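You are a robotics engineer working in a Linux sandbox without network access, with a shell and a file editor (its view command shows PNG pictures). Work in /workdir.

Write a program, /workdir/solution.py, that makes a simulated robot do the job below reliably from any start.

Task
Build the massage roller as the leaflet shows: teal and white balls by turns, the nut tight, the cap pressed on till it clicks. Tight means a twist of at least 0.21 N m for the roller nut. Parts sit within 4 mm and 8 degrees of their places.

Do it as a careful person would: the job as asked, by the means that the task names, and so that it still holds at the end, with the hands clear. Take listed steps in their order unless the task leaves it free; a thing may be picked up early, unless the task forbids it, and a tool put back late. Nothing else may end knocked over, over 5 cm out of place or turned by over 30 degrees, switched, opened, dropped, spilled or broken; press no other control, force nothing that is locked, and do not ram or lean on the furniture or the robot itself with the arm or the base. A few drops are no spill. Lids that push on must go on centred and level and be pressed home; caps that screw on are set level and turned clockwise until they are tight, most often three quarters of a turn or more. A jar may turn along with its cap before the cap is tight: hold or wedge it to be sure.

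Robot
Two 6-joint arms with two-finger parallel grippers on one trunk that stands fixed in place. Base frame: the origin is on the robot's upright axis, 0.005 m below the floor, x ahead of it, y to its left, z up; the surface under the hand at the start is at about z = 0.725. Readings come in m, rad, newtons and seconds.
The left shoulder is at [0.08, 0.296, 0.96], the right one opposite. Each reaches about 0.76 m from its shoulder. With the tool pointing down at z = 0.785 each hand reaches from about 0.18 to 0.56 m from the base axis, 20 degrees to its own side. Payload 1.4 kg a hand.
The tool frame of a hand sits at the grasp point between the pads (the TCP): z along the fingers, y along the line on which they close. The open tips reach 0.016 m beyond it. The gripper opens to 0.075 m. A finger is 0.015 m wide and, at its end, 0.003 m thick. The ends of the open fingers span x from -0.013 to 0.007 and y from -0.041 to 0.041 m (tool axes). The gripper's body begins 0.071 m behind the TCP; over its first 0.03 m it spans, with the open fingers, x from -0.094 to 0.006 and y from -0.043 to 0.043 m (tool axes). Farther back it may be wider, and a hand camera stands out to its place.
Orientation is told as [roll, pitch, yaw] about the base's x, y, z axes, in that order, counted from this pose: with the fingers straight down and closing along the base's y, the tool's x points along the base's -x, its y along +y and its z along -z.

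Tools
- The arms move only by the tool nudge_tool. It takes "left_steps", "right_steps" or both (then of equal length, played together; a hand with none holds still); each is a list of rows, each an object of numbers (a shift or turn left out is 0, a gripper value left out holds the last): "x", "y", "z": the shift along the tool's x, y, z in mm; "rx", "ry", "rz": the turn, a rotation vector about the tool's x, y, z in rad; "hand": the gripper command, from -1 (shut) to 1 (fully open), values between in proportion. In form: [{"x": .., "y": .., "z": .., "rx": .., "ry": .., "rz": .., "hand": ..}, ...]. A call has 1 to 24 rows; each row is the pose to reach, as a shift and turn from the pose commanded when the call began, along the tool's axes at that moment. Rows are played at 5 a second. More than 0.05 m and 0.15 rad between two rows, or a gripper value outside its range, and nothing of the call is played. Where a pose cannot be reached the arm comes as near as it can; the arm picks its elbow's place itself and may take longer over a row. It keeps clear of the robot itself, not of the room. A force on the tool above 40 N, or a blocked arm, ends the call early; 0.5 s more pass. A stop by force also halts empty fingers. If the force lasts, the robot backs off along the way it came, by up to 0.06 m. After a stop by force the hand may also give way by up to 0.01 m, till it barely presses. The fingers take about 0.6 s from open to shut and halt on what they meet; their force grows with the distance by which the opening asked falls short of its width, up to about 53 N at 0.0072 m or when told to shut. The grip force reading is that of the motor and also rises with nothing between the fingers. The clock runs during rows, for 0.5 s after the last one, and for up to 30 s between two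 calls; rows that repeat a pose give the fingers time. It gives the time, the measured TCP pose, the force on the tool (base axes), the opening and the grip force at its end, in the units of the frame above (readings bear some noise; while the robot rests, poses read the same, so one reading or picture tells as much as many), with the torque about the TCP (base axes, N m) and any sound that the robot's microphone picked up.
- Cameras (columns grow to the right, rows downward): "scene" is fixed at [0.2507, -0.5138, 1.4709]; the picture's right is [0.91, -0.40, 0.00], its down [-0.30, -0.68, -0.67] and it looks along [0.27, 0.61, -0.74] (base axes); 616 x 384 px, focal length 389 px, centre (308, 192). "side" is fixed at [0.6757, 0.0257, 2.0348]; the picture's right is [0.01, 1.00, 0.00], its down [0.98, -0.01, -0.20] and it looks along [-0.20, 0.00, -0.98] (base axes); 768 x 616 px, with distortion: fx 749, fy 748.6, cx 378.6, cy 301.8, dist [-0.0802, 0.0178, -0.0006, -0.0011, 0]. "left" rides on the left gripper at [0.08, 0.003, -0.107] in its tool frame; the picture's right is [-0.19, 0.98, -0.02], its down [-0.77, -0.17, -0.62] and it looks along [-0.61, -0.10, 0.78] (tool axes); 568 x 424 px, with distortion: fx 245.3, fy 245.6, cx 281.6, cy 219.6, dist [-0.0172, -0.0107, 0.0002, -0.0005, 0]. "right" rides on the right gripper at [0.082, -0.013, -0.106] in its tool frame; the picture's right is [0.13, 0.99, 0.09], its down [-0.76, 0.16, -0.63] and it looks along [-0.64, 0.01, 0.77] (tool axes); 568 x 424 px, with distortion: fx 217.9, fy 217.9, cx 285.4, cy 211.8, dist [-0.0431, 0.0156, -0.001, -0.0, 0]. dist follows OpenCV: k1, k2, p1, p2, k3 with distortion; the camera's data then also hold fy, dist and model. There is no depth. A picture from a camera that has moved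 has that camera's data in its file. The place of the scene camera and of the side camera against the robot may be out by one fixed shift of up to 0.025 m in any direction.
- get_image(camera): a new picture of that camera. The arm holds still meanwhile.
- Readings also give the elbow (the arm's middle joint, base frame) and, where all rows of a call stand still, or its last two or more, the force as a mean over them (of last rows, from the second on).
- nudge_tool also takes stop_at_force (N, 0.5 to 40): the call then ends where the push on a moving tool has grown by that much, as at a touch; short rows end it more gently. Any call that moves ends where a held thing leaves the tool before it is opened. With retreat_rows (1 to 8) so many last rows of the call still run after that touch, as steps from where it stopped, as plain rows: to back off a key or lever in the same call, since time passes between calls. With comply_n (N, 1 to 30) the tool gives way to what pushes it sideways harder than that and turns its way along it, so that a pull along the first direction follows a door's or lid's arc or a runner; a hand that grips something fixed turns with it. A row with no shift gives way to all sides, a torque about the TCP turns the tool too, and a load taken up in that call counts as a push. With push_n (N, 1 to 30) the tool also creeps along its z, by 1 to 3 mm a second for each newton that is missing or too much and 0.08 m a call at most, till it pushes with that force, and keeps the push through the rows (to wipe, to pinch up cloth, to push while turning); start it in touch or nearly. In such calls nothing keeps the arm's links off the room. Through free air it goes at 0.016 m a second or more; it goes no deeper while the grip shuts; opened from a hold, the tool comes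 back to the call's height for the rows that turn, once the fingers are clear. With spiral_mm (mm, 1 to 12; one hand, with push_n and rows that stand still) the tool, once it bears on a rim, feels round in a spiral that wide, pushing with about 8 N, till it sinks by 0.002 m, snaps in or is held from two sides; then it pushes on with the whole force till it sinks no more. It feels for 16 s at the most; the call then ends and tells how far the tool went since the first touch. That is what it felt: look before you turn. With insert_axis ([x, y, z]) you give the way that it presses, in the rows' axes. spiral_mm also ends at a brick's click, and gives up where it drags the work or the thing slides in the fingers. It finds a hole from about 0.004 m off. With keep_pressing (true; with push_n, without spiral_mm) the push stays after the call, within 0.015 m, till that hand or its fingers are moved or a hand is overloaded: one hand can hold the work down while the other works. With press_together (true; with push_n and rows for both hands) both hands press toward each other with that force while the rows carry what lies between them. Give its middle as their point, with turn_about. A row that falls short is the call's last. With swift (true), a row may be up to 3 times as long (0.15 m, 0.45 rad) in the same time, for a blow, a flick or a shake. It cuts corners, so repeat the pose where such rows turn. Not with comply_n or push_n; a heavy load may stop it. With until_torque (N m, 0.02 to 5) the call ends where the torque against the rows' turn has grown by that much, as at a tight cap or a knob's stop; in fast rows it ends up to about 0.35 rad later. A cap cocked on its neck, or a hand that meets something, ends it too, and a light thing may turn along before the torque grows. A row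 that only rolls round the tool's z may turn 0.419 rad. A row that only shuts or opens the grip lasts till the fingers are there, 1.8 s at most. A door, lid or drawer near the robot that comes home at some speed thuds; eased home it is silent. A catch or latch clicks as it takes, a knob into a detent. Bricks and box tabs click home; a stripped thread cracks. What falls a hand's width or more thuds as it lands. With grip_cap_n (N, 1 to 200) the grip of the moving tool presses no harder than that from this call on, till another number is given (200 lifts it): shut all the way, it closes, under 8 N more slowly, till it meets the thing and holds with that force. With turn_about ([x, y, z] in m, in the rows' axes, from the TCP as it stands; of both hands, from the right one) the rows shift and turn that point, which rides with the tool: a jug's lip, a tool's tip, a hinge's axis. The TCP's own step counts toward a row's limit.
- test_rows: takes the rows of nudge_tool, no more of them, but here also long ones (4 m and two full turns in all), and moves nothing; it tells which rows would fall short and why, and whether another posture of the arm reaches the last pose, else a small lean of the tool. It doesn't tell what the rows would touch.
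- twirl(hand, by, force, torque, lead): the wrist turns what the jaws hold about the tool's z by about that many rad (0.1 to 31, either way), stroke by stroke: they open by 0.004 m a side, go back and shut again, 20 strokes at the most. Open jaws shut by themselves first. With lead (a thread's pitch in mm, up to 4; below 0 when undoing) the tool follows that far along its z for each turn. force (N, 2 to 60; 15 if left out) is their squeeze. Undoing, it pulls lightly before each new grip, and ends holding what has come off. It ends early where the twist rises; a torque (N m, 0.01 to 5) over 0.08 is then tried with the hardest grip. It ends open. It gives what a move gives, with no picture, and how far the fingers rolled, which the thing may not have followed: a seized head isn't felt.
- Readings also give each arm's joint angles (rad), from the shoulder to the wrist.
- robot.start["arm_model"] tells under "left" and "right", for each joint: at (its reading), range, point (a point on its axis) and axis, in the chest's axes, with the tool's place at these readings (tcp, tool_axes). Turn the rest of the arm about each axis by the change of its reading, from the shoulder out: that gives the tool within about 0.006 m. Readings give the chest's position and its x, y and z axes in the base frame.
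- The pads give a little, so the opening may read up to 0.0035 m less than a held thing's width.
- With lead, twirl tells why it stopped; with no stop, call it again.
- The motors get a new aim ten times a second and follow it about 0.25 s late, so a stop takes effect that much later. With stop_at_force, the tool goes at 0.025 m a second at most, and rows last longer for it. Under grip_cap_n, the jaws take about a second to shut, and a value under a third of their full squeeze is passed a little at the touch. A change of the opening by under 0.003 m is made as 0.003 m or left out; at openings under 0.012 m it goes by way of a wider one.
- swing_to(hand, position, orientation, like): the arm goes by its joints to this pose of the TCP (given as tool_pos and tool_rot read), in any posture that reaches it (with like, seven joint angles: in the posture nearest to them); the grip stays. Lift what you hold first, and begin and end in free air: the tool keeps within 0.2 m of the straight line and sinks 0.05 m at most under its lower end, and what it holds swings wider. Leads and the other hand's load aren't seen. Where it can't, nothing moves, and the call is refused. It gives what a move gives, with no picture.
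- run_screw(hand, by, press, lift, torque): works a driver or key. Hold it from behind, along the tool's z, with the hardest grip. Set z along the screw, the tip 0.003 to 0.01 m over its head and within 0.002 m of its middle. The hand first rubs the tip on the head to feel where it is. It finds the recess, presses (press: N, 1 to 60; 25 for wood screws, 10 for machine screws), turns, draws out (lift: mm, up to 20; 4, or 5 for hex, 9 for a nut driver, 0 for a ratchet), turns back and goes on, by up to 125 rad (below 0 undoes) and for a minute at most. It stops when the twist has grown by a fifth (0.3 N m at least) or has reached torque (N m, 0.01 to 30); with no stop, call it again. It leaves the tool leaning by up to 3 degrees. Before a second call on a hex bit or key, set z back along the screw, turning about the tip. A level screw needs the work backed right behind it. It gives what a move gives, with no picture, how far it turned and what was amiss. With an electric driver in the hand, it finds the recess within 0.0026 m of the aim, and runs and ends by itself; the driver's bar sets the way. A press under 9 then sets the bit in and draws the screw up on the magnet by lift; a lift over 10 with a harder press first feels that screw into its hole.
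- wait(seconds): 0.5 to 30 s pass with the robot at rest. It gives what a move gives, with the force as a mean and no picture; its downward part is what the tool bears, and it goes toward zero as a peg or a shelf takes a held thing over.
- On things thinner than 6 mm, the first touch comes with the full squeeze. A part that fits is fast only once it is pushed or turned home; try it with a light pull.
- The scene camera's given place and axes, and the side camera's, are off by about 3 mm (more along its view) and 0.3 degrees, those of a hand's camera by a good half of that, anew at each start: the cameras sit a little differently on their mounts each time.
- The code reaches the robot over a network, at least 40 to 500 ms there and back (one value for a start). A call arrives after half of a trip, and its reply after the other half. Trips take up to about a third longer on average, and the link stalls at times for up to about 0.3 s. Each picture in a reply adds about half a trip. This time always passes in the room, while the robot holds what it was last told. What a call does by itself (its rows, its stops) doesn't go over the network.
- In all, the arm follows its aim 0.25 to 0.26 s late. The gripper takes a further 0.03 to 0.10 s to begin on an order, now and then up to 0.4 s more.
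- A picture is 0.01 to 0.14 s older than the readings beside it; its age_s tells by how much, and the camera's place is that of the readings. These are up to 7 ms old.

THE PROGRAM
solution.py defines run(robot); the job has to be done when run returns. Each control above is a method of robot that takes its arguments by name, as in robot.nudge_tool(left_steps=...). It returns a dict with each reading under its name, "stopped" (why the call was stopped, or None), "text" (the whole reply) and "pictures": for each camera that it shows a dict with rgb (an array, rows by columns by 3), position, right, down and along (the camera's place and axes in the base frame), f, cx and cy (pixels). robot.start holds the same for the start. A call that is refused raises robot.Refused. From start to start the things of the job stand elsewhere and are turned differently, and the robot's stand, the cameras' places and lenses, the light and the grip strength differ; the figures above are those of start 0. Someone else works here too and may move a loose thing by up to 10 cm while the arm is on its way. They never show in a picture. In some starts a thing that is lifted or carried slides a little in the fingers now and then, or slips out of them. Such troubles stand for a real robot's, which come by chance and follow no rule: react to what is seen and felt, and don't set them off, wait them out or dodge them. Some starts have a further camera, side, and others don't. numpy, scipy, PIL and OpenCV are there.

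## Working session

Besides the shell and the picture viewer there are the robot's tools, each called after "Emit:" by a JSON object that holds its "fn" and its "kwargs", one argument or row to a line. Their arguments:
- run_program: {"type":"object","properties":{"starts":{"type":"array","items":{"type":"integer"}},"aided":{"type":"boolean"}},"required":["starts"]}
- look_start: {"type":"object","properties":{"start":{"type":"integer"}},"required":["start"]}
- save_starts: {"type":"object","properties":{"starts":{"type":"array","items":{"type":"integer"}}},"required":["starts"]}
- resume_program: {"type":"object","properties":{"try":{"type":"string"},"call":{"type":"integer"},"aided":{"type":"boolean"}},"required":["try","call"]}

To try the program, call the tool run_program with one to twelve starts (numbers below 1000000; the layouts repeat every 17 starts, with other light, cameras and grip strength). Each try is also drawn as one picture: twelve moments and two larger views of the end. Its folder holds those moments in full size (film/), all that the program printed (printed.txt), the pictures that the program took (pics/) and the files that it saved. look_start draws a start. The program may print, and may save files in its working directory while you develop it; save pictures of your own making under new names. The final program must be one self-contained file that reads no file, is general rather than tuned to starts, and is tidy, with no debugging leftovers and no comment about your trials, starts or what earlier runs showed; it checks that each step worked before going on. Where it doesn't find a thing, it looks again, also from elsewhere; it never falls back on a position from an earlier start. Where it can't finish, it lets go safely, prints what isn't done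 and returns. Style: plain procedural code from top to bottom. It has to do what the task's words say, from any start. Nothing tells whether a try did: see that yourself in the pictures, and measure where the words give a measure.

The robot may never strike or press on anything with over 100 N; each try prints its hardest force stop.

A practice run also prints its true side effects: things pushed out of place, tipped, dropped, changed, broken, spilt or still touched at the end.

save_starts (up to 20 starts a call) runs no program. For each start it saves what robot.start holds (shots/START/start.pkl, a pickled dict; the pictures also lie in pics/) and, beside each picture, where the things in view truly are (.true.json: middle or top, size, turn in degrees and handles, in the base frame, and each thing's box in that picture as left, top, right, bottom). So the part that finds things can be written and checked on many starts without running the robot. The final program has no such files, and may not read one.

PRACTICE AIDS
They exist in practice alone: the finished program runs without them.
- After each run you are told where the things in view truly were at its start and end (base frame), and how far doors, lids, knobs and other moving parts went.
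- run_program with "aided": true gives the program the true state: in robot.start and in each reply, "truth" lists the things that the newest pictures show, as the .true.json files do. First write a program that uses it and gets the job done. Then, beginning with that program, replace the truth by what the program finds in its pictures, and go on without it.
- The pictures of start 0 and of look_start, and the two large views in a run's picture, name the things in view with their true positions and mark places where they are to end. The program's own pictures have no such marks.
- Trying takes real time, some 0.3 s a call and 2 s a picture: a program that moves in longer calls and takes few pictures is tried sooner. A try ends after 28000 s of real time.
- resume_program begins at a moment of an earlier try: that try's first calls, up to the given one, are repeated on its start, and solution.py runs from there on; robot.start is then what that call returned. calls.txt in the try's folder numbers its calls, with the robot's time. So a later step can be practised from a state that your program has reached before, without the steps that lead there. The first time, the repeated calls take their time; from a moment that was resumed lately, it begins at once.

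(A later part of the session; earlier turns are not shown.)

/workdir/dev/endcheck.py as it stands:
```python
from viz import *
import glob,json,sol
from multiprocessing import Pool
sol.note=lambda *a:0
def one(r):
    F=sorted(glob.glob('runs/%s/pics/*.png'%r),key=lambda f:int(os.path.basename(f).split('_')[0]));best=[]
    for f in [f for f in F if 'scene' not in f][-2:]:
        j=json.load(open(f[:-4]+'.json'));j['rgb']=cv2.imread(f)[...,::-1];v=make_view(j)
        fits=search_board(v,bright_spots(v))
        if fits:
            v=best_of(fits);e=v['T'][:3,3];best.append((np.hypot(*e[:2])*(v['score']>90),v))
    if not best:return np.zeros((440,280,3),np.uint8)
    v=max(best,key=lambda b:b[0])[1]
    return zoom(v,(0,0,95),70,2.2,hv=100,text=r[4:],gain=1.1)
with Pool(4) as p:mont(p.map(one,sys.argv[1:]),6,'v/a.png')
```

```bash
cd /workdir && cat src/30_pictures.py
```

```text
# ---------------------------------------------------------------- pictures

LUMA = np.float32([0.3, 0.5, 0.2])
# Brightness and two hues, scaled so that a part's outline stands out more than its shadow's.
TONES = np.float32([1.6 * LUMA, (4, -4, 0), (0, -2.5, 2.5)]).T


def make_view(picture):
    rgb = np.asarray(picture["rgb"], np.float32)
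    return {"rgb": rgb, "grey": rgb @ LUMA, "free": np.ones(rgb.shape[:2], np.uint8),
            "f": vec(picture["f"], picture.get("fy", picture["f"])),
            "c": vec(picture["cx"], picture["cy"]) - 0.5,
            "dist": np.array(picture.get("dist", np.zeros(5)), float),
            "read": from_axes([picture[k] for k in ("right", "down", "along")], picture["position"])}


def project(view, points, T=None):
    T = view["T"] if T is None else T
    p = (np.asarray(points, float) - T[:3, 3]) @ T[:3, :3]
    depth = np.maximum(p[..., 2], np.hypot(p[..., 0], p[..., 1]) / 2.6 + 1e-6)
    x, y = p[..., 0] / depth, p[..., 1] / depth
    k1, k2, p1, p2 = view["dist"][:4]
    r = np.minimum(x * x + y * y, 3.2)
    k = 1 + r * (k1 + r * k2)
    return np.stack([x * k + 2 * p1 * x * y + p2 * (r + 2 * x * x),
                     y * k + p1 * (r + 2 * y * y) + 2 * p2 * x * y], -1) * view["f"] + view["c"]


def rays(view, pixels):
    ideal = ((np.asarray(pixels, float) - view["c"]) / view["f"]).reshape(-1, 1, 2)
    xy = cv2.undistortPoints(ideal, np.eye(3), view["dist"])[:, 0]
    return unit(np.c_[xy, np.ones(len(xy))] @ view["T"][:3, :3].T)


def on_level(view, pixels, z):
    """Where the rays of these pixels reach the height z."""
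    eye, d = view["T"][:3, 3], rays(view, pixels)
    return eye + d * ((z - eye[2]) / np.minimum(d[:, 2], -1e-3))[:, None]


def sample(image, pixels):
    flat = np.asarray(pixels, np.float32).reshape(-1, 2)
    grid = np.resize(flat, (len(flat) // 512 + 1, 512, 2))
    values = cv2.remap(image, grid, None, cv2.INTER_LINEAR, borderMode=cv2.BORDER_REPLICATE)
    return values.reshape(-1, *image.shape[2:])[:len(flat)].reshape(pixels.shape[:-1] + image.shape[2:])


def in_sight(view, pixels, margin=4):
    """Which pixels lie in the picture and are not covered by a hand."""
    size = np.array(view["grey"].shape[::-1])
    return ((pixels > margin) & (pixels < size - 1 - margin)).all(-1) & (sample(view["free"], pixels) > 0)


def profiles(view, pixels, normals, offsets):
    """The colours across an edge, averaged over three pixels along it."""
    line = pixels[:, None] + offsets[None, :, None] * normals[:, None]
    along = (normals[:, ::-1] * [1, -1])[:, None]
    return sum(sample(view["rgb"], line + k * along) for k in (-1, 0, 1)) / 3


def rise(signal):
    """The smoothed slope of profiles; entry i belongs to sample i + 2."""
    return signal[:, 4:] + signal[:, 3:-1] - signal[:, 1:-3] - signal[:, :-4]


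def summit(curves, index):
    """The fraction of a step by which each curve's peak lies off index, and whether it is a peak."""
    rows = np.arange(len(curves))
    a, b, c = curves[rows, index - 1], curves[rows, index], curves[rows, index + 1]
    return 0.5 * (a - c) / np.minimum(a - 2 * b + c, -1e-6), (b >= a) & (b >= c)


# ---------------------------------------------------------------- locating a camera against the board

def bright_spots(view):
    """Small bright spots on an even, dark ground (column, row, area): the board's pegs among them."""
    grey = cv2.GaussianBlur(view["grey"], (0, 0), 0.7)
    ground = cv2.medianBlur(np.uint8(grey), 41).astype(np.float32)
    lift = grey - ground
    peaks = (grey >= cv2.dilate(grey, np.ones((7, 7)))) & (lift > np.maximum(20, 0.25 * ground)) & (ground < 185)
    spots = []
    for y, x in zip(*np.nonzero(peaks & (view["free"] > 0))):
        y0, x0 = max(y - 24, 0), max(x - 24, 0)
        patch = (grey[y0:y + 25, x0:x + 25] - ground[y, x]) / lift[y, x]
        labels = cv2.connectedComponents(np.uint8(patch > 0.3))[1]
        blob = labels == labels[y - y0, x - x0]
        if blob[[0, -1]].any() or blob[:, [0, -1]].any() or patch[blob].max() > 1.0001:
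            continue
        ring = cv2.dilate(np.uint8(blob), np.ones((7, 7))) > cv2.dilate(np.uint8(blob), np.ones((3, 3)))
        if patch[ring].std() < 0.16:
            m = cv2.moments(np.clip(patch - 0.5, 0, 0.3) * blob)
            spots.append((x0 + m["m10"] / m["m00"], y0 + m["m01"] / m["m00"], (patch[blob] > 0.5).sum()))
    return np.array(spots).reshape(-1, 3)


def match_pegs(view, spots, reach):
    """The pegs that show as spots of the right size, and those spots."""
    pixels = project(view, PEGS)
    a, b = project(view, PEGS + (4, 0, 0)) - pixels, project(view, PEGS + (0, 4, 0)) - pixels
    area = np.pi * np.abs(a[:, 0] * b[:, 1] - a[:, 1] * b[:, 0])[:, None]
    spots = np.vstack([spots, (-999, -999, 0)])
    gaps = norm(pixels[:, None] - spots[:, :2]) + 999 * ((spots[:, 2] < 0.5 * area) | (spots[:, 2] > 2 * area + 14))
    found = gaps.min(1) < reach
    return PEGS[found], spots[gaps.argmin(1)[found], :2]


def board_lines(eye):
    """Points on the outlines seen from eye, their directions, and their sort: board, mat or metal."""
    lines = []
    for sort, (near, far, half) in enumerate((BOARD, MAT)):
        corners = np.array([(far, -half, 0), (far, half, 0), (near, half, 0), (near, -half, 0)])
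        for a, b in list(zip(corners, np.roll(corners, -1, 0)))[sort:]:
            z = MAT_Z if sort or np.cross(b - a, UP) @ (eye - a) > 0 else 0.0
            points = np.linspace(a, b, int(norm(b - a) / (5, 8)[sort]))[1:-1] + z * UP
            lines.append(np.c_[points, np.tile(unit(b - a), (len(points), 1)), np.full(len(points), sort)])
    for socket in SOCKETS:
        out = circle(0, UP, 1, 16)
        out = out[out @ (socket - eye) > 0]
        lines.append(np.c_[socket + 7.9 * out, np.cross(UP, out), np.full(len(out), 2)])
    lines = np.vstack(lines)
    return lines[:, :3], lines[:, 3:6], lines[:, 6].astype(int)


def board_colour(view):
    pixels = project(view, np.mgrid[-150:140:12, -240:241:12, 0:1].reshape(3, -1).T)
    pixels = pixels[in_sight(view, pixels)]
    return np.median(sample(view["rgb"], pixels), 0) + 1 if len(pixels) > 9 else np.full(3, 100.0)


def match_lines(view, reach):
    """Outline points with an edge within reach pixels: point, edge pixel, normal and its spread."""
    points, directions, sort = board_lines(view["T"][:3, 3])
    pixels = project(view, points)
    normals = unit(project(view, points + 0.1 * directions) - pixels)[:, ::-1] * [-1, 1]
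    offsets = np.arange(-reach - 3, reach + 3.01, 0.5)
    colours = profiles(view, pixels, normals, offsets)
    signal = np.einsum("nsc,nc->ns", colours, np.array([LUMA, (2, -1.3, -0.7), -LUMA])[sort])
    slope, rows = rise(signal), np.arange(len(points))
    index = slope[:, 4:-4].argmax(1) + 4
    fraction, is_peak = summit(slope, index)
    step = signal[rows, index + 8] - signal[rows, index - 4]
    darker = np.minimum(colours[rows, index + 8] @ LUMA, colours[rows, index - 4] @ LUMA) / (view["board"] @ LUMA)
    good = in_sight(view, pixels) & is_peak & (step > 18) & (slope[rows, index] > 0.6 * step)
    good &= np.where(sort == 1, darker > 1.1, (darker > 0.6) & (darker < 1.5))
    found = pixels + (offsets[index + 2] + 0.5 * fraction)[:, None] * normals
    return points[good], found[good], normals[good], vec(0.4, 0.9, 0.7)[sort[good]]


def track_board(view, spots, guess, reaches, doubt=1.0, start=0.0):
    """The view with its pose fitted to the board, and a score for how much of the board agrees.

    The fit begins at the guess shifted by start; doubt scales how far it may end from the guess.
    """
    view, vague = dict(view, T=shifted(guess, start)), np.diag(np.repeat([20, 0.08], 3) ** -2.0)
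    prior = vague / doubt ** 2
    for reach in reaches:
        view["board"] = board_colour(view)
        points, found, normals, spread = match_lines(view, reach)
        pegs, seen = match_pegs(view, spots, 1.5 * reach)
        worth = np.r_[np.ones(len(points)), np.full(2 * len(pegs), 6)]
        points, found = np.vstack([points, pegs, pegs]), np.vstack([found, seen, seen])
        normals = np.vstack([normals, np.repeat(np.eye(2), len(pegs), 0)])
        spread = np.r_[spread, np.full(2 * len(pegs), 0.2)]
        for _ in range(3):
            T = view["T"]
            miss, J = slopes(lambda x: ((project(view, points, changed(T, x)) - found) * normals).sum(1),
                             np.zeros(6), np.repeat([0.01, 1e-4], 3))
            weight = 1 / (spread * (1 + (miss / (0.25 * reach)) ** 2)) ** 2
            certainty = J.T @ (J * weight[:, None])
            pull = J.T @ (weight * miss) + prior @ difference(guess, T)
            view["T"] = changed(T, -np.linalg.solve(certainty + prior, pull))
    away = difference(guess, view["T"])
    return dict(view, certainty=certainty + vague, score=round(worth[np.abs(miss) < 0.7].sum() - away @ prior @ away))


def best_of(views):
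    return max(views, key=lambda view: view["score"])


def search_board(view, spots):
    """Fits of the board, knowing only its rough height, from laying the pegs' pattern over the spots."""
    if len(spots) < 4:
        return []
    read = view["read"]
    marks = on_level(dict(view, T=read), spots[:, :2], BOARD_LEVEL) - read[:3, 3]
    marks = marks[norm(marks) < 750]
    guesses, distinct = [], []
    for yaw, scale in itertools.product(np.arange(-1.14, 1.15, 0.06), np.arange(0.82, 1.19, 0.06)):
        turned = scale * marks @ rot(yaw * UP).T
        eyes = (PEGS[:, None] - turned).reshape(-1, 3)
        gaps = norm(eyes[:, None, None] + turned[None, None] - PEGS[None, :, None]).min(2, initial=99)
        for eye, fit in zip(eyes, np.exp(-(gaps / 9) ** 2).sum(1)):
            guesses.append((fit, pose(rot(yaw * UP) @ read[:3, :3], eye)))
    for _, guess in sorted(guesses, key=lambda g: -g[0])[:400]:
        if len(distinct) < 16 and all(norm(guess[:3, 3] - other[:3, 3]) > 25 for other in distinct):
            distinct.append(guess)
    return [track_board(view, spots, guess, (8, 8, 8, 5, 5, 3, 3, 2)) for guess in distinct]
```

```bash
cd /workdir && cat dev/t102.py dev/t103.py dev/t104.py dev/t105.py dev/calls.py dev/ed.py; python dev/endcheck.py 042_start400 042_start401 042_start402 042_start403 042_start404 042_start405
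```

```text
from nolog import *
sol.note=print
cell=H.restore('runs/043_start408',589,None);p='runs/042_start408';V={}
for k,gap in [(589,29),(590,75),(595,36),(596,75),(602,45),(604,45),(606,45),(613,29),(612,75),(616,29),(615,75),(623,29),(622,75),(630,29),(629,75),(639,29),(638,75),(649,36),(648,75)]:
    v=pic(p,k);a=setq(cell,v,gap);a['offset']=np.zeros(6);g=tool_now(a)@camera_mount(a);mask_arms(cell,v,g)
    w=locate(v,g,False);V[k]=w;T=w['T']@inverse(camera_mount(a))
    print(k,v['camera'],round(w['score']),difference(g,w['T'])*(1,1,1,1e3,1e3,1e3),'spot',apply(T,vec(0,0,6)),'q',a['q'])
pickle.dump(V,open('dev/V408.pkl','wb'))
from nolog import *
cell=H.restore('runs/043_start408',589,None);p='runs/042_start408';V=pickle.load(open('dev/V408.pkl','rb'))
print(np.array([s[0] for s in cell['arms'][1]['sightings']]).T)
v=pic(p,613);a=setq(cell,v,29);a['offset']=np.zeros(6);g=tool_now(a)@camera_mount(a);mask_arms(cell,v,g);S=bright_spots(v);print(S.round(1))
ims=[]
for name,w in [('near',track_board(v,S,g,(4,3,2),.2)),('chosen',V[613]),('true',track_board(v,S,changed(g,vec(8,0,-3.5,0,.012,-.006)),(4,3,2,2),1.0))]+[('search',best_of(search_board(v,S)))]:
    print(name,w['score'],difference(g,w['T'])*(1,1,1,1e3,1e3,1e3),'sd',np.sqrt(np.diag(np.linalg.inv(w['certainty'])))*(1,1,1,1e3,1e3,1e3),len(match_pegs(w,S,2)[0]))
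    if name in('chosen','true'):ims.append(over(w,cell['fitted'][:5],1.6)[:380,100:])
for s in [*circle(0, g[:3, 2], 3, 4), *circle(0, g[:3, 2], 10, 10)]:
    w=track_board(v,S,g,(8,8,5,3,2),.2,s);print(s.round(),w['score'],(difference(g,w['T'])*(1,1,1,1e3,1e3,1e3)).round())
cv2.imwrite('v/a.png',np.vstack(ims))
from nolog import *
def pegs_state(v):
    px=project(v,PEGS);ok=in_sight(v,px)&(norm(PEGS-v['T'][:3,3])<450)
    c=sample(v['rgb'],px[None])[0]/v['board'];bare=ok&(np.abs(np.log(c+1e-3))<0.25).all(1)
    return bare.sum(),(ok&(c@LUMA>1.35)).sum(),ok.sum()
out=[]
for p in sorted(glob.glob('runs/032*')+glob.glob('runs/04[13]*')+glob.glob('runs/028*')+glob.glob('runs/038*'))[::-1][int(sys.argv[1])::2]:
    bad=[];V=H.views(p)
    for v in V:
        if v['camera']=='scene':continue
        s=pegs_state(H.full(v));out.append((p,v['n'],v['camera'],v['score'],*s))
        if s[0]>=2 and s[0]>=s[1]:bad.append((v['n'],v['camera'][0],int(v['score']),*map(int,s)))
    print(p[5:],len(V),len(bad),bad[:9],flush=True)
pickle.dump(out,open('/tmp/pegs%s.pkl'%sys.argv[1],'wb'))
from nolog import *
p='runs/'+sys.argv[1];n0,n1=map(int,sys.argv[2:4]);L=H.load(p);m=[n for t,n,x in L if t=='state' and n<n0][-1];cell=H.restore(p,m,None);V={v['n']:v for v in H.views(p)};ims=[]
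for t,n,x in L:
    if t=='call' and m<n<=n1:
        if x[0]!='get_image':[take_reading(a,x[2]) for a in cell['arms']]
        elif n>=n0 and V[n]['camera']==sys.argv[4]:
            v=H.full(V[n]);a=cell['arms'][v['camera']=='right'];a['offset']=np.zeros(6);g=tool_now(a)@camera_mount(a);S=bright_spots(v)
            near=track_board(v,S,g,(4,3,2),.2);best=best_of(search_board(v,S)+[track_board(v,S,g,(8,8,5,3,2),.2,s) for s in circle(0,g[:3,2],10,10)])
            d=lambda T:(difference(best['T'],T)*(1,1,1,1e3,1e3,1e3)).round()
            print(n,'best',best['score'],len(match_pegs(best,S,1.5)[0]),'guess',d(g),'pegs',len(match_pegs(dict(v,T=g),S,6)[0]),'near',near['score'],d(near['T']),'logged',int(v['score']),d(v['T']))
            ims.append(over(v,[],1.0)[:300])
if len(ims)>1:cv2.imwrite('v/a.png',np.hstack(ims[:2]))
from viz import *
import harness as H
p='runs/'+sys.argv[1];n0,n1=map(int,sys.argv[2:4]);L=H.load(p)
cell=H.restore(p,([m for t,m,x in L if t=='state' and m<=n0] or [m for t,m,x in L if t=='state'])[-1],None)
for t,n,x in L:
    if t=='call' and n0<=n<=n1:
        if x[0]=='get_image':continue
        for a in cell['arms']:
            take_reading(a,x[2]);h=a['hand']
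            if h+'_steps' in x[1] or x[1].get('hand')==h:
                T=tool_now(a);print(n,x[0][:5],h[0],len(x[1].get(h+'_steps',[])),T[:3,3].round(1),'z',T[:3,2],'q',a['q'],'F',x[2][h+'_force'],round(a['gap'],1),x[2]['stopped'] or '')
print(a['range'])
def sub(p,*pairs):
    import glob
    p=glob.glob('/workdir/src/%s*'%p)[0] if p[0].isdigit() else p
    s=open(p).read()
    for a,b in pairs:
        assert s.count(a)==1,(s.count(a),a)
        s=s.replace(a,b)
    open(p,'w').write(s)
def func(name,new):
    """replace a top-level function"""
    import glob,re
    for p in glob.glob('/workdir/src/*.py'):
        s=open(p).read();m=re.search(r'^def %s\(.*?\n(?=\n\n\S|\Z)'%name,s,re.S|re.M)
        if m:open(p,'w').write(s[:m.start()]+new.strip('\n')+'\n'+s[m.end():] if new.strip() else s[:m.start()-2]+s[m.end():]);return
    raise KeyError(name)
```

```bash
cd /workdir && ls src && cat src/65_plan.py
```

```text
00_head.py
10_geom.py
20_kin.py
30_pictures.py
33_shapes.py
35_find.py
40_arms.py
45_look.py
47_space.py
50_motion.py
60_survey.py
65_plan.py
70_skills.py


# ---------------------------------------------------------------- choosing a hand and a grip

# Where along its axis a part is gripped, how wide it is there, and the hand's best pitch against it.
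GRIPS = {"rod": (43, 8, 1.05), "teal ball": (0, 30.4, 0.45), "white ball": (0, 30.4, 0.45), "disc": (0, 23.6, 0.4),
         "washer": (0, 21.2, 0.3), "nut": (0, 29.5, 0.4), "cap": (0, 17, 0.4)}
SPARE_GAP = 15          # by how much the fingers open wider than what they go round
HEADINGS = np.arange(-np.pi, np.pi, np.pi / 20)
DISTANCES = (215, 240, 265, 290, 320, 360, 400, 440)    # from which the other hand may watch


def bottom(kind):
    return SHAPES[kind]["solids"][0][1]


def grip_pose(part, R, height=0):
    """The tool pose with axes R that has this spot of the part's axis as deep in the fingers as the ground allows."""
    width, spot = GRIPS[part["kind"]][1], apply(part["T"], height * UP)
    tips = vec(*itertools.product((-3, 7), np.outer((-0.5, 0.5), (width, width + SPARE_GAP + 6)).ravel(), [15.5]))
    floor = spot[2] - 6.2 if part["kind"] == "disc" else TABLE_Z if part["kind"] == "rod" else MAT_Z + 0.5
    for depth in np.arange(3, 17.1, 0.5):
        T = pose(R, spot - R @ (depth / 4 - 1.5, 0, depth))
        ends = apply(T, tips)
        if (ends[:, 2] > np.maximum(ground_level(ends), floor) + (16 - depth) / 4).all():
            return T
    return None


def holds_on(part, anywhere):
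    """Where the fingers may close on a part: its pose, the spot along its axis and how far it swings as they do.

    A fallen rod may be met askew, as it then swings into line by itself.
    """
    kind, axis, place = part["kind"], part["T"][:3, 2], part["T"][:3, 3]
    if kind == "disc" or axis[2] > 0.95:
        return [(part["T"], GRIPS[kind][0], 0)]
    ends = [axis, -axis] if kind not in ("nut", "cap") and axis[2] < 0.7 else [axis]
    poses = [pose(leaning(np.arctan2(y, x), np.arccos(np.clip(z, -1, 1))), place) for x, y, z in ends]
    if kind != "rod":
        return [(T, 0, 0) for T in poses]
    return itertools.product(poses, np.linspace(GRIPS[kind][0], 5, 5 if anywhere else 1), np.linspace(-0.9, 0.9, 9))


def unease(arm, q, room):
    """What speaks against a posture: little room round it, a stretched elbow, joints near their ends."""
    spare = np.minimum(q - arm["range"][0], arm["range"][1] - q)
    return (7 / (room + 1)) ** 2 + ((0.12 / spare) ** 2).sum() + (q[4] - np.pi / 2) ** 2 + 8 * max(q[2] - 2.2, 0) ** 2


def cheapest(ways):
    return min(filter(None, ways), key=lambda way: way["cost"], default=None)


def misgivings(cell, tool):
    """What speaks against a tool pose for being like those with which a mishap began."""
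    changes = [difference(failed, tool) for failed in cell["failed"]]
    return sum(1 + 4 * np.exp(-(norm(change[3:]) / 0.4) ** 2) for change in changes if norm(change[:3]) < 25)


def ways_to_take(cell, arm, part, pitches, anywhere=False):
    """The ways in which a hand can take a loose part, by its pitch against the part's axis.

    A fallen rod may lie where the fingers can open but little, and brush past what is next to it.
    """
    kind, spheres, width = part["kind"], obstacles(cell, arm, part), GRIPS[part["kind"]][1]
    fallen = kind == "rod" and part["T"][2, 2] < 0.7
    ways, yaws, spare = [], (0, np.pi) if fallen else HEADINGS, 0.025 if fallen else 0.06
    squeezes = [(SPARE_GAP, 0, 0), (6, 0, 4), (5, 3, 25)][:3 if fallen else 1]     # opening to spare, overlap, cost
    for (T, height, swing), pitch, yaw in itertools.product(holds_on(part, anywhere), pitches, yaws):
        axes, spot = rot(swing * UP) @ T[:3, :3], apply(T, height * UP)
        R, swung = axes @ tilted(yaw, pitch), pose(axes, spot - height * axes[:, 2])
        if R[2, 2] > -0.15 or reach(arm, pose(R, spot - 10 * R[:, 2]), 0) is None:
            continue
        tool = grip_pose(dict(part, T=T), R, height)
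        q = None if tool is None else reach(arm, tool, spare)
        if q is None or reach(arm, shifted(tool, 50 * UP), spare) is None:
            continue
        options = []
        for opening, overlap, cost in squeezes:
            gap, cores = width + opening + 35 * swing ** 2, spheres - (0, 0, 0, overlap)
            closing = [hand_spacing(tool, less, cores) + 2 for less in (width, 0.6 * gap)]
            room = min(clearance(arm, q, gap, cores), *closing)
            options += [(cost + unease(arm, q, room), gap)] * int(room > 0.5)
        if options:
            cost, gap = min(options)
            sweep = np.vstack([beads_at(kind, changed(T, share * difference(T, swung))) for share in (0.3, 0.65, 1)])
            cost += (spot - tool[:3, 3]) @ R[:, 2] / 8 + misgivings(cell, tool)
            ways.append({"arm": arm, "part": part, "pitch": pitch, "yaw": yaw, "tool": tool, "gap": gap, "T": T,
                         "grip": inverse(tool) @ swung,
                         "cost": cost + abs(swing) * (8 if spacing(sweep, spheres) > 0 else 50)})
    return ways


def ways_to_fit(cell, arm, seat, pitch, spheres):
    """The headings at which a hand of this pitch can fit a part, and how low it can follow it."""
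    height, width, best_pitch = GRIPS[seat["kind"]]
    resting = {"kind": seat["kind"], "T": resting_pose(seat["kind"], np.eye(3))}
    gripping = grip_pose(resting, tilted(0, pitch), height)
    entry = seat["mouth"] - bottom(seat["kind"]) - seat["place"][2]
    ways = []
    for yaw in [] if gripping is None else HEADINGS:
        tool = cell["fitted"][0]["T"] @ pose(rot(yaw * UP), seat["place"]) @ inverse(resting["T"]) @ gripping
        q = reach(arm, shifted(tool, (entry + 25) * UP))
        if q is None:
            continue
        options = []
        for drop in np.arange(0, entry - 9, 6) if "ball" in seat["kind"] else [5]:
            low = reach(arm, shifted(tool, drop * UP))
            if low is not None and hand_spacing(shifted(tool, drop * UP), width, spheres) > 1:
                room = clearance(arm, low, width + 5, spheres)
                options += [(unease(arm, q, room / 1.5) + drop / 40, drop)] * int(room > 1.5)
        if options:
            cost, drop = min(options)
            ways.append({"seat": seat, "heading": yaw, "drop": drop, "cost": cost + 6 * (pitch - best_pitch) ** 2})
    return ways


def plan(cell, seats):
    """The best way to take a loose part straight to one of these seats, or None."""
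    plans = []
    for arm in cell["arms"]:
        arm["offset"], spheres, fits = np.zeros(6), obstacles(cell, arm), {}
        for part in cell["loose"]:
            fitting = [k for k, seat in enumerate(seats) if seat["kind"] == part["kind"]]
            steepest = 1.0 if part["T"][2, 2] > 0.95 and part["kind"] != "rod" else 1.5
            for take in ways_to_take(cell, arm, part, np.arange(0.15, steepest, 0.15)) if fitting else []:
                for k in fitting:
                    if (k, take["pitch"]) not in fits:
                        fits[k, take["pitch"]] = ways_to_fit(cell, arm, seats[k], take["pitch"], spheres)
                    plans += [{**take, **fit, "cost": take["cost"] + fit["cost"]} for fit in fits[k, take["pitch"]]
                              if part["kind"] != "disc" or abs(wrap(fit["heading"] - take["yaw"], np.pi / 2)) < 0.01]
    return cheapest(plans)


def way_to_set_down(arm, kind, grip, spheres, random):
    """A free spot, picked at random, where a part in this grip can be set down upright or on its side.

    A rod may be laid down at a slant, from which it settles.
    """
    spot, pitch = random.uniform((-145, -225, 0), (40, 225, 0)), np.arctan2(-grip[0, 2], -grip[2, 2])
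    upright = 0 < pitch < 1.45 if kind == "rod" else abs(pitch) < 1.1
    heading = np.arctan2(*(spot - apply(arm["base"], arm["shoulder"]))[1::-1]) + random.normal()
    lean = pitch if upright else pitch - np.sign(pitch) * np.pi / 2
    slant = random.uniform(-0.3, 0.15) if kind == "rod" and not upright else 0
    T, settled = (shifted(resting_pose(kind, tilted(heading, lean + more) @ grip[:3, :3]), spot) for more in (slant, 0))
    tool = T @ inverse(grip)
    q = reach(arm, tool)
    if q is None or reach(arm, shifted(tool, 40 * UP)) is None or spacing(beads_at(kind, T), spheres) < 9:
        return None
    room = clearance(arm, q, GRIPS[kind][1] + SPARE_GAP, spheres)
    if room < 1.5 or apply(tool, FINGER[0][0])[:, 2].min() < -3:
        return None
    may_roll = 0 if upright else 3 + 20 * abs(slant) + 100 / (spot[0] - BOARD[0])
    return {"rest": T, "settled": settled, "cost": unease(arm, q, room) + may_roll}


def needed_for(cell, seats):
    return [part for part in cell["loose"] if any(seat["kind"] == part["kind"] for seat in seats)]


def plan_relay(cell, seats):
    """A way to set a part down elsewhere, or turned over, so that it can be taken to its seat from there."""
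    random, plans, tried = np.random.default_rng(cell["surveys"]), [], 0
    takes = [take for arm in cell["arms"] for part in needed_for(cell, seats)
             for take in ways_to_take(cell, arm, part, np.arange(-3.0, 3.2, 0.05), anywhere=True)]
    for take in random.choice(takes, 3000) if takes else []:
        arm, part = take["arm"], take["part"]
        put = way_to_set_down(arm, part["kind"], take["grip"], obstacles(cell, arm, part), random)
        if put:
            onward = plan(dict(cell, fitted=everything_but(cell, part), loose=[dict(part, T=put["settled"])]), seats)
            plans += [{**take, **put, "cost": take["cost"] + put["cost"] + onward["cost"]}] if onward else []
            tried += 1
        if len(plans) == 25 or tried == 120:
            break
    return cheapest(plans)


def plan_strokes(cell, nut):
    """The hand, its pitch and the headings between which it can turn the nut farthest in one stroke."""
    options = []
    for arm, pitch in itertools.product(cell["arms"], (0.3, 0.45, 0.6, 0.75, 0.9, 1.05)):
        spheres, costs = obstacles(cell, arm, nut), []
        for heading in HEADINGS:
            tool = grip_pose(nut, tilted(heading, pitch))
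            q = reach(arm, tool)
            free = q is not None and reach(arm, shifted(tool, 15 * UP)) is not None
            room = clearance(arm, q, GRIPS["nut"][1] + SPARE_GAP, spheres) if free else 0
            costs.append(unease(arm, q, room + 5) if room > 1.5 else np.inf)
        for first, count in itertools.product(range(len(HEADINGS) - 15), (5, 10, 15)):
            cost = max(costs[first:first + count + 1]) + 45 / count + 2 * pitch
            options.append((cost, {"arm": arm, "pitch": pitch, "from": HEADINGS[first + count], "to": HEADINGS[first]}))
    cost, strokes = min(options, key=lambda option: option[0])
    return strokes if cost < np.inf else None


def watch_posture(cell, arm, target, sweep=()):
    """Joint angles from which this arm sees the target from another side than the working hand does.

    It keeps clear of the other arm as that rises, sinks and goes through the postures in sweep.
    """
    worker = arm["other"]
    spheres = np.vstack([obstacles(cell, arm)] + [arm_beads(worker, worker["q"]) + (0, 0, z, 30) for z in (-60, 30)]
                        + [arm_beads(worker, q) + (0, 0, -30, 40) for q in sweep])
    own_ray = target - (tool_now(worker) @ worker["mount"])[:3, 3]
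    small = [part["T"][:3, 3] for part in held_parts(cell) if part["kind"] == "cap"]    # one finger can hide it
    ring = circle(target + 3 * UP, UP, 7, 8)
    options = []
    for yaw, dip, pitch, far in itertools.product(HEADINGS, (0.55, 0.75), (0.2, 0.45, 0.7), DISTANCES):
        R = tilted(yaw, pitch)
        eye = target - far * rot(yaw * UP) @ (np.cos(dip), 0, -np.sin(dip))
        square = abs(np.sin(yaw - np.arctan2(own_ray[1], own_ray[0])))
        q = reach(arm, pose(R, eye - R @ arm["mount"][:3, 3])) if square > 0.5 and 0.9 < dip + pitch < 1.3 else None
        room = -1 if q is None else clearance(arm, q, 75, spheres)
        if room > 14:
            hidden = np.any([hides(SHAPES[part["kind"]], part["T"], ring, eye, 1) for part in cell["fitted"]], 0).mean()
            for spot in [spot for centre in small for spot in circle(centre, unit(eye - target), 7, 6)]:
                ray = np.c_[np.linspace(spot, spot + 40 * unit(eye - target), 20), np.ones(20)]
                hidden += 0.5 * (hand_spacing(tool_now(worker), worker["gap"], ray) < 0)
            options.append((unease(arm, q, room - 10) + (far / 150 / square) ** 2 + 12 * hidden, q))
    return min(options, key=lambda option: option[0], default=(0, None))[1]
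```

View /workdir/v/a.png

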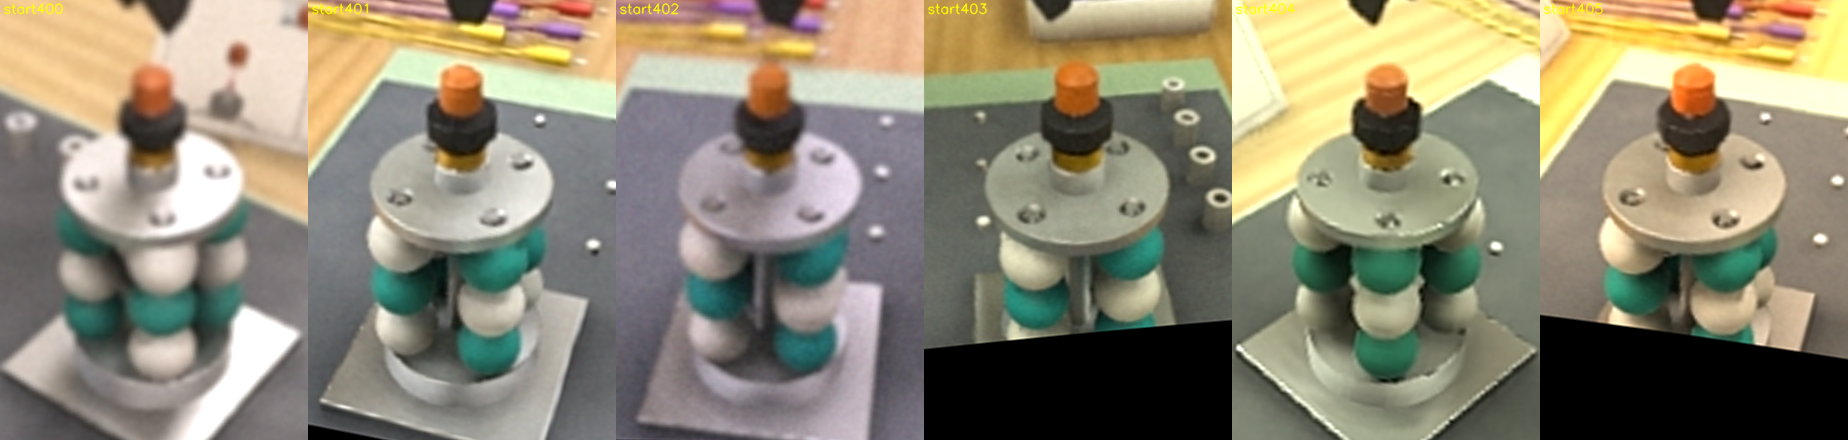

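```bash
cd /workdir && cat src/70_skills.py
```

```text
# ---------------------------------------------------------------- taking a part and setting it down

def holding(arm):
    """Whether the fingers stand as far apart as the part is wide that they should hold."""
    return arm["held"] is not None and -5 < arm["gap"] - GRIPS[arm["held"]["kind"]][1] < 1.5


def pinched_at(grip):
    """Where along its axis a part lies between the fingertips."""
    return apply(inverse(grip), 8 * UP)[2]


def let_go(arm, spare=6):
    """Opens the fingers a little and draws the hand straight up."""
    if arm["press"]:
        press(arm, 0)
    set_gap(arm, max(arm["gap"] + 1.5, 10) + spare)
    arm["held"] = None
    lift(arm, np.clip(195 - tool_now(arm)[2, 3], 40, 110))


def pick_up(cell, way):
    """Takes a loose part, looking at it anew on the way down; False if it isn't there or isn't held."""
    arm, part, T = way["arm"], way["part"], way["T"]
    kind, others = part["kind"], everything_but(cell, part)
    if not travel(cell, arm, reach(arm, shifted(way["tool"], 50 * UP), 0.02), way["gap"]):
        return False
    for height in (50, 28, 0):
        views = [look(cell, arm)]
        seen, support = fit_shape(views, SHAPES[kind], T, shifts(1.5, 1.5, 0.4), others)
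        note('pick', height, support, seen[:3, 3] - T[:3, 3], views[0]['score'], has_colour(views, kind, seen))
        if support < (0.3 if height == 50 and kind not in ("rod", "disc") else 0.2):
            lift(arm, 60 - height)
            return False
        T = seen
        goal = T @ inverse(way["T"]) @ way["tool"]
        if height == 50:
            slide(arm, shifted(goal, 28 * UP), 8)
        elif height == 28:
            trim(arm, 0 * UP, goal[:3, 3], 2.5)
            slide(arm, goal, 8)
            trim(arm, 0 * UP, goal[:3, 3], 1.5)
    if kind == "rod" and T[2, 2] < 0.7:     # it is so thin that the fingertips have to be right down
        sink(arm, 0 * UP, goal[2, 3] - 6, 1)
        press(arm, 2.5)
    set_gap(arm, 0)
    if arm["press"]:
        press(arm, 0)
    arm["held"] = {"kind": kind, "grip": inverse(tool_now(arm)) @ goal @ way["grip"]}
    note('gap', arm['gap'], arm['held']['grip'][:3, 3] - way['grip'][:3, 3])
    arm["held"]["grip"][1, 3] -= apply(arm["held"]["grip"], pinched_at(way["grip"]) * UP)[1]
    if not holding(arm):
        let_go(arm)
        return False
    cell["loose"] = [other for other in cell["loose"] if other is not part]
    lift(arm, 70)
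    return holding(arm)


def see_held(cell, arm, views):
    """Measures how the part sits in the fingers, where it may have slid; False if it doesn't show."""
    tool, held = tool_now(arm), arm["held"]
    shape, guess = SHAPES[held["kind"]], tool @ held["grip"]
    lean = {"rod": 0.04, "disc": 0.12, "washer": 0.12, "nut": 0.12}.get(held["kind"], 0)    # the others' doesn't show
    firm = np.vstack([shifts(1.2, 1.2, 1.0), tilts(min(lean, 0.02)), turn(UP, 0.03)])
    swing = np.r_[np.cross(tool[:3, 1], -pinched_at(held["grip"]) * guess[:3, 2]), tool[:3, 1]]
    slid = np.vstack([shifts(3, 0.7, 3) @ np.kron(np.eye(2), tool[:3, :3].T), lean * swing])
    T, support = fit_shape(views, shape, guess, firm, cell["fitted"])
    other = fit_shape(views, shape, guess, slid, cell["fitted"])[0]
    other, better = fit_shape(views, shape, other, firm, cell["fitted"])
    note('  held', support, difference(guess, T) * (1, 1, 1, 1e3, 1e3, 1e3), 'wide', better - support, (difference(T, other) * (1, 1, 1, 1e3, 1e3, 1e3)).round(), [int(v['score']) for v in views])
    if better > support + 0.07:
        note('SLID', better, support, difference(held['grip'], inverse(tool) @ other))
        T, support = other, better
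    if support > 0.25:
        held["grip"] = inverse(tool) @ T
    put('held', (held['kind'], tool, guess, T))
    return support > 0.25


def tool_for(arm, T):
    """The tool pose that brings the held part to T."""
    return T @ inverse(arm["held"]["grip"])


def set_down(cell, arm, rest=None):
    """Sets the held part down at rest, or else on a free spot, and lets go of it."""
    kind, grip = arm["held"]["kind"], arm["held"]["grip"]
    if rest is None:
        spheres, random = obstacles(cell, arm), np.random.default_rng(cell["surveys"])
        rest = (cheapest(way_to_set_down(arm, kind, grip, spheres, random) for _ in range(800)) or {}).get("rest")
    note('SET DOWN', rest is not None and rest[:3, 2:].T.ravel())
    if rest is None or not travel(cell, arm, reach(arm, shifted(tool_for(arm, rest), 35 * UP), 0.01)):
        return False
    see_held(cell, arm, [look(cell, arm)])
    slide(arm, shifted(tool_for(arm, rest), 4 * UP), 6)
    sink(arm, arm["held"]["grip"][:3, 3], rest[2, 3] - 0.3, 1)
    let_go(arm, 10)
    return True


# ---------------------------------------------------------------- fitting a part

# Where a part is aimed, try after try, along the hand's heading and across it. Most aims fall short,
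# since a part that bears on a rim creeps ahead as the wrist gives way.
AIMS = vec((-0.3, 0, 0), (-2.2, 0, 0), (-1.2, 1.8, 0), (-1.2, -1.8, 0), (1.4, 0, 0), (-4.2, 0, 0), (-0.8, 0, 0))


def look_with_both(cell):
    return [look(cell, arm) for arm in cell["arms"]]


def lower_end(arm):
    return apply(arm["held"]["grip"], bottom(arm["held"]["kind"]) * UP)


def end_now(arm):
    return apply(tool_now(arm), lower_end(arm))


def see_mouth(cell, views, seat):
    """Where a part enters its seat: the top of a hole, of a rod, which may lean, or of the post."""
    find_base(cell, views)
    host, mouth = cell["fitted"][0], vec(*seat["place"][:2], seat["mouth"])
    freedom = np.vstack([shifts(0.5, 0.5, 0.3), tilts(0.004)])
    if "ball" in seat["kind"]:
        top, rods = apply(host["T"], mouth), [part for part in cell["fitted"] if part["kind"] == "rod"]
        host = min(rods, key=lambda rod: norm(rod["T"][:3, 3] - top))
        mouth, freedom = 53 * UP, vec((0.9, 0, 0, 0, 0.02, 0), (0, 0.9, 0, -0.02, 0, 0), (0, 0, 0.4, 0, 0, 0))
    others = [part for part in cell["fitted"] if part is not host] + held_parts(cell)
    return apply(fit_shape(views, SHAPES[host["kind"]], host["T"], freedom, others)[0], mouth)


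def line_up(cell, arm, seat, aim):
    """Brings the held part's lower end over the seat, as both cameras see it; returns the mouth, or None."""
    tolerance = 1.3 if seat["kind"] == "rod" else 0.6
    for _ in range(3):
        views = look_with_both(cell)
        if not see_held(cell, arm, views):
            return None
        mouth = see_mouth(cell, views, seat)
        before = end_now(arm)
        trim(arm, lower_end(arm), mouth + aim, tolerance, True)
        note('trimmed by', end_now(arm) - before, 'over', before[2] - mouth[2], 'mouth', mouth)
        if norm(end_now(arm) - before) < 2.5 * tolerance:
            break
    return mouth


def sink_in(arm, level):
    """Lowers the held part's end to this level, feeling for the hole if it comes to bear on its rim."""
    if sink(arm, lower_end(arm), level, 2):
        return True
    note('FEEL', end_now(arm))
    return feel_round(arm, lower_end(arm), 1.5, 4) and sink(arm, lower_end(arm), level, 3)


def enter(cell, way):
    """Starts the held part on its seat: into its hole, or over its rod or the post."""
    arm, seat = way["arm"], way["seat"]
    watcher, entry = arm["other"], seat["mouth"] - bottom(seat["kind"]) - seat["place"][2]
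    if not travel(cell, arm, reach(arm, tool_for(arm, over_seat(cell, way, entry + 25)), 0.01)):
        return False
    mouth = over_seat(cell, way, seat["mouth"] - seat["place"][2])[:3, 3]
    travel(cell, watcher, watch_posture(cell, watcher, mouth), 75)
    arm["clicked"] = False
    for aim in AIMS @ rot(-way["heading"] * UP):
        views = look_with_both(cell)
        if not find_base(cell, views):      # it has been moved, and has to be found before the arms withdraw
            views += filter(None, [look_from_above(cell)])
            seek_base(cell, views, edge_layers(views))
            return False
        if not (holding(arm) and see_held(cell, arm, views)):
            return False
        slide(arm, tool_for(arm, over_seat(cell, way, entry + 7)), 5)
        mouth = line_up(cell, arm, seat, aim)
        sunk = mouth is not None and sink_in(arm, mouth[2] - 6.5)
        if arm["clicked"]:      # it is fast: lifting it now would lift the base
            return True
        if sunk and holding(arm):
            see_held(cell, arm, look_with_both(cell))
            miss = (end_now(arm) - over_seat(cell, way, 0)[:3, 3]) * (1, 1, 0)
            note('entered', end_now(arm) - mouth)
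            if norm(miss) < (8 if "ball" in seat["kind"] else 6) and end_now(arm)[2] < mouth[2] - 4:
                beyond_play = unit(miss) * max(norm(miss) - 3.5, 0)
                arm["held"]["grip"] = shifted(arm["held"]["grip"], -beyond_play @ tool_now(arm)[:3, :3])
                return True
        note('RETRY', end_now(arm), mouth)
        lift(arm, seat["mouth"] + 22 - end_now(arm)[2])
    return False


def over_seat(cell, way, height):
    """The pose of a part that is this high over its seat."""
    return cell["fitted"][0]["T"] @ pose(rot((way["heading"] - way["yaw"]) * UP), way["seat"]["place"] + height * UP)


def lower(cell, way):
    """Guides a part that has entered down to its seat; a ball slides the last of the way by itself."""
    arm, kind = way["arm"], way["seat"]["kind"]
    level = way["seat"]["place"][2] + bottom(kind) + (way["drop"] if "ball" in kind else 0)
    if end_now(arm)[2] > level + 12:
        slide(arm, tool_for(arm, over_seat(cell, way, 17 if kind == "disc" else way["drop"] + 2)), 6, free=False)
    for twist in (0.06, -0.06, 0.12, -0.12, 0.18, -0.18, 0) if kind == "disc" else ():
        if sink(arm, lower_end(arm), level + 3, 3):
            break
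        note('TWIST', twist)
        slide(arm, tool_for(arm, changed(over_seat(cell, way, 6), turn(UP, twist)[0])), 3, free=False)
    sink(arm, lower_end(arm), level + 1.5, 3)


def press_till_click(arm):
    """Presses harder and harder, rocking a little toward the end, and listens for the cap's click."""
    for force in range(5, 33, 3):
        if arm["clicked"] or not press(arm, force) or force > 24 and not feel_round(arm, FINGERTIPS, 1, 3):
            break
        note('  press', force, spot_slopes(arm, FINGERTIPS)[0], arm['reply'][arm['hand'] + '_force'], arm['gap'])
    press(arm, 0)
    return arm["clicked"]


def sits(cell, views, way):
    """Whether the pictures show the part on its seat."""
    find_base(cell, views)
    kind, seated = way["seat"]["kind"], over_seat(cell, way, 0)
    T, support = fit_shape(views, SHAPES[kind], seated, shifts(1.2, 1.2, 1.2), cell["fitted"])
    note('SITS', kind, support, T[:3, 3] - seated[:3, 3])
    return support > (0.35 if kind == "rod" else 0.43) and norm(T[:3, 3] - seated[:3, 3]) < 4


def fit_part(cell, way):
    """Takes a part to its seat and lets go of it there; True if it is then seen to sit."""
    arm, kind = way["arm"], way["seat"]["kind"]
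    if not (pick_up(cell, way) and enter(cell, way)):
        return False
    lower(cell, way)
    clicked = kind == "cap" and press_till_click(arm)
    let_go(arm)
    if not (sits(cell, look_with_both(cell), way) or sits(cell, survey(cell), way)):
        return False
    cell["fitted"].append({"kind": kind, "T": over_seat(cell, way, 0), "clicked": clicked})
    return True


# ---------------------------------------------------------------- tightening the nut

TIGHT = 0.4             # N m beyond the twist of the nut running free; 0.21 are asked for
HOLD_DOWN = 16          # N with which the hand presses on the nut, so that the base doesn't turn along


def round_post(arm, nut, pitch, start, end, step):
    """The postures that take a hand, with its fingers about the nut, from one heading to another."""
    headings = np.linspace(start, end, int(abs(end - start) / step) + 2)[1:]
    path = [reach(arm, grip_pose(nut, tilted(heading, pitch)), 0.01) for heading in headings]
    return [q for q in path if q is not None]


def heading_of(arm):
    x, y = tool_now(arm)[:2, 1]
    return np.arctan2(-x, y)


def see_nut(cell, drop):
    """Measures the nut's place on the post, where it should have come down by drop."""
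    views = look_with_both(cell)
    find_base(cell, views)
    *others, nut = cell["fitted"]
    guess = shifted(nut["T"], -min(drop, nut["T"][2, 3] - NUT_DOWN) * UP)
    nut["T"][2, 3] = fit_shape(views, SHAPES["nut"], guess, shifts(0.5, 0.5, 0.7), others)[0][2, 3]
    note('NUT', nut['T'][:3, 3])
    return nut


def stroke(arm, nut, strokes, twists):
    """Grips the nut and turns it clockwise a little at a time; returns how far the twist has risen."""
    set_gap(arm, 0)
    arm["held"] = {"kind": "nut", "grip": inverse(tool_now(arm)) @ nut["T"]}
    heading, risen = heading_of(arm), 0.0
    going = holding(arm) and press(arm, HOLD_DOWN)
    while going and heading > strokes["to"] + 0.05 and risen < TIGHT:
        snug = len(twists) > 5 and twists[-1] - np.median(twists) > 0.1
        end = max(heading - (0.1 if snug else 0.4), strokes["to"])
        path = round_post(arm, nut, strokes["pitch"], heading, end, 0.04 if snug else 0.11)
        going, heading = bool(path) and follow(arm, path, 1, free=False), end
        twists.append(arm["reply"][arm["hand"] + "_moment"][2])
        risen = twists[-1] - np.median(twists)
        note('  turn', round(heading_of(arm), 2), twists[-1], arm['reply'][arm['hand'] + '_force'], (tool_now(arm) @ arm['held']['grip'])[:3, 3] - nut['T'][:3, 3], arm['gap'])
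        going = going and not (snug and min(twists[-4:]) > np.median(twists) + 0.1 and twists[-1] < twists[-4] + 0.1)
    press(arm, 0)
    set_gap(arm, GRIPS["nut"][1] + SPARE_GAP)
    arm["held"] = None
    return risen


def run_nut_down(cell, twists):
    """Turns the nut stroke by stroke; True once it is tight and is seen to lie on the washer."""
    park(cell)
    nut = cell["fitted"][-1]
    strokes = plan_strokes(cell, nut)
    if strokes is None:
        return False
    arm, pitch, turned = strokes["arm"], strokes["pitch"], 0.0
    note('STROKES', arm['hand'], pitch, strokes['from'], strokes['to'])
    watcher, middle = arm["other"], tilted((strokes["from"] + strokes["to"]) / 2, pitch)
    if not travel(cell, arm, reach(arm, shifted(grip_pose(nut, middle), 40 * UP), 0.01), GRIPS["nut"][1] + SPARE_GAP):
        return False
    sweep = round_post(arm, nut, pitch, strokes["from"] + 0.3, strokes["to"], 0.3)
    travel(cell, watcher, watch_posture(cell, watcher, nut["T"][:3, 3] + 3 * UP, sweep), 75)
    look(cell, arm)
    slide(arm, grip_pose(nut, middle), 8)
    tight = False
    while not tight and len(twists) < 220:
        heading = heading_of(arm)
        back = np.pi / 4 * np.floor((strokes["from"] + 0.15 - heading) / (np.pi / 4))
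        path = round_post(arm, nut, pitch, heading, heading + back, 0.12)
        if not (path and follow(arm, path)):
            break
        nut, count = see_nut(cell, THREAD_PITCH * turned / (2 * np.pi)), len(twists)
        trim(arm, 0 * UP, grip_pose(nut, tool_now(arm)[:3, :3])[:3, 3], 1.2)
        mark(cell, 'stroke')
        tight = stroke(arm, nut, strokes, twists) >= TIGHT
        turned = heading + back - heading_of(arm)
        if len(twists) == count:
            break
    lift(arm, 45)
    return tight and see_nut(cell, THREAD_PITCH * turned / (2 * np.pi))["T"][2, 3] < NUT_DOWN + 1.5


def tighten_nut(cell):
    twists = []
    for _ in range(4):
        if run_nut_down(cell, twists):
            return True
        note('MISHAP NOT DOWN')
        survey(cell)
    return False


# ---------------------------------------------------------------- pressing the cap on

def press_cap(cell):
    """Sets the shut fingertips on the middle of the cap and presses it home; True if it clicks."""
    park(cell)
    top, options = apply(cell["fitted"][-1]["T"], 8 * UP), []
    for arm, pitch, heading in itertools.product(cell["arms"], (0.3, 0.45, 0.6, 0.75, 0.9), HEADINGS):
        R = tilted(heading, pitch)
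        q = reach(arm, pose(R, top + 25 * UP - R @ FINGERTIPS))
        room = 0 if q is None else clearance(arm, q, 1, obstacles(cell, arm))
        options += [(unease(arm, q, room) + pitch, arm, q, R)] if room > 10 else []
    _, arm, above, R = min(options, key=lambda option: option[0], default=(0, arm, None, None))
    for _ in range(4):
        if not travel(cell, arm, above, 0):
            break
        find_base(cell, [look(cell, arm)])
        top = apply(cell["fitted"][-1]["T"], 8 * UP)
        slide(arm, pose(R, top + 8 * UP - R @ FINGERTIPS), 5)
        look(cell, arm)
        trim(arm, FINGERTIPS, top, 0.8, True)
        arm["clicked"] = False
        bears = not sink(arm, FINGERTIPS, top[2] - 7, 2)
        note('ON CAP', arm['hand'], np.arccos(-R[2, 2]), bears, spot_slopes(arm, FINGERTIPS)[0] - top)
        if bears and norm((apply(tool_now(arm), FINGERTIPS) - top)[:2]) < 2.5:
            press_till_click(arm)
        lift(arm, 25)
        if arm["clicked"]:
            return True
    return False


# ---------------------------------------------------------------- the job

def free_hands(cell):
    """Sets down whatever a hand still holds."""
    for arm in cell["arms"]:
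        if arm["held"] and arm["gap"] > 3:
            travel(cell, arm["other"], posture(arm["other"], HOME))
            if not set_down(cell, arm):
                let_go(arm)
        arm["held"] = None


def fill_seats(cell, seats):
    """Fits a part to each of these seats; after any mishap it looks the board over again."""
    seats, mishaps = list(seats), 0
    while seats and mishaps < 12:
        park(cell)
        cell['seats'] = seats; mark(cell, 'part')
        way = plan(cell, seats)
        if way is None or way["cost"] > 30:
            way = cheapest([way, plan_relay(cell, seats)])
        note('PLAN', way and (way['arm']['hand'], way['part']['kind'], way['part']['T'][:3, 3], way['part']['T'][2, 2], way['seat']['place'] if 'seat' in way else way['rest'][:3, 2:].T.ravel(), vec(way['pitch'], way['yaw'], way.get('heading', 9), way.get('drop', 0), way['cost'])))
        if way and "seat" in way and fit_part(cell, way):
            seats = [seat for seat in seats if seat is not way["seat"]]
            continue
        if way and "rest" in way and pick_up(cell, way):
            set_down(cell, way["arm"], way["rest"])
        note('MISHAP')
        mishaps += 1
        cell["failed"] += [way["tool"]] if way else []
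        cell["doubted"] += [part["T"][:3, 3] for part in ([way["part"]] if way else needed_for(cell, seats))]
        free_hands(cell)
        survey(cell)
    return not seats


def build(cell, undone):
    """Goes through the leaflet's steps, striking each off the list as it is done."""
    if not find_board(cell):
        return
    survey(cell)
    for name in list(undone):
        cell['undone'] = undone
        if not fill_seats(cell, STEPS[name]):
            return
        if name == "the nut" and not tighten_nut(cell):
            return
        if name == "the cap" and not (cell["fitted"][-1]["clicked"] or press_cap(cell)):
            return
        undone.remove(name)


def run(robot):
    left, right = make_arm(robot, "left"), make_arm(robot, "right")
    left["other"], right["other"] = right, left
    cell = {"robot": robot, "arms": [left, right], "surveys": 0, "failed": [], "doubted": [],
            "fitted": [{"kind": "base", "T": np.eye(4)}], "loose": []}
    undone = list(STEPS)
    try:
        build(cell, undone)
    except robot.Refused as refusal:
        print("The robot refused a call:", refusal)
    free_hands(cell)
    park(cell)
    print("Not done: " + ", ".join(undone) + "." if undone else "The massage roller is built.")
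```

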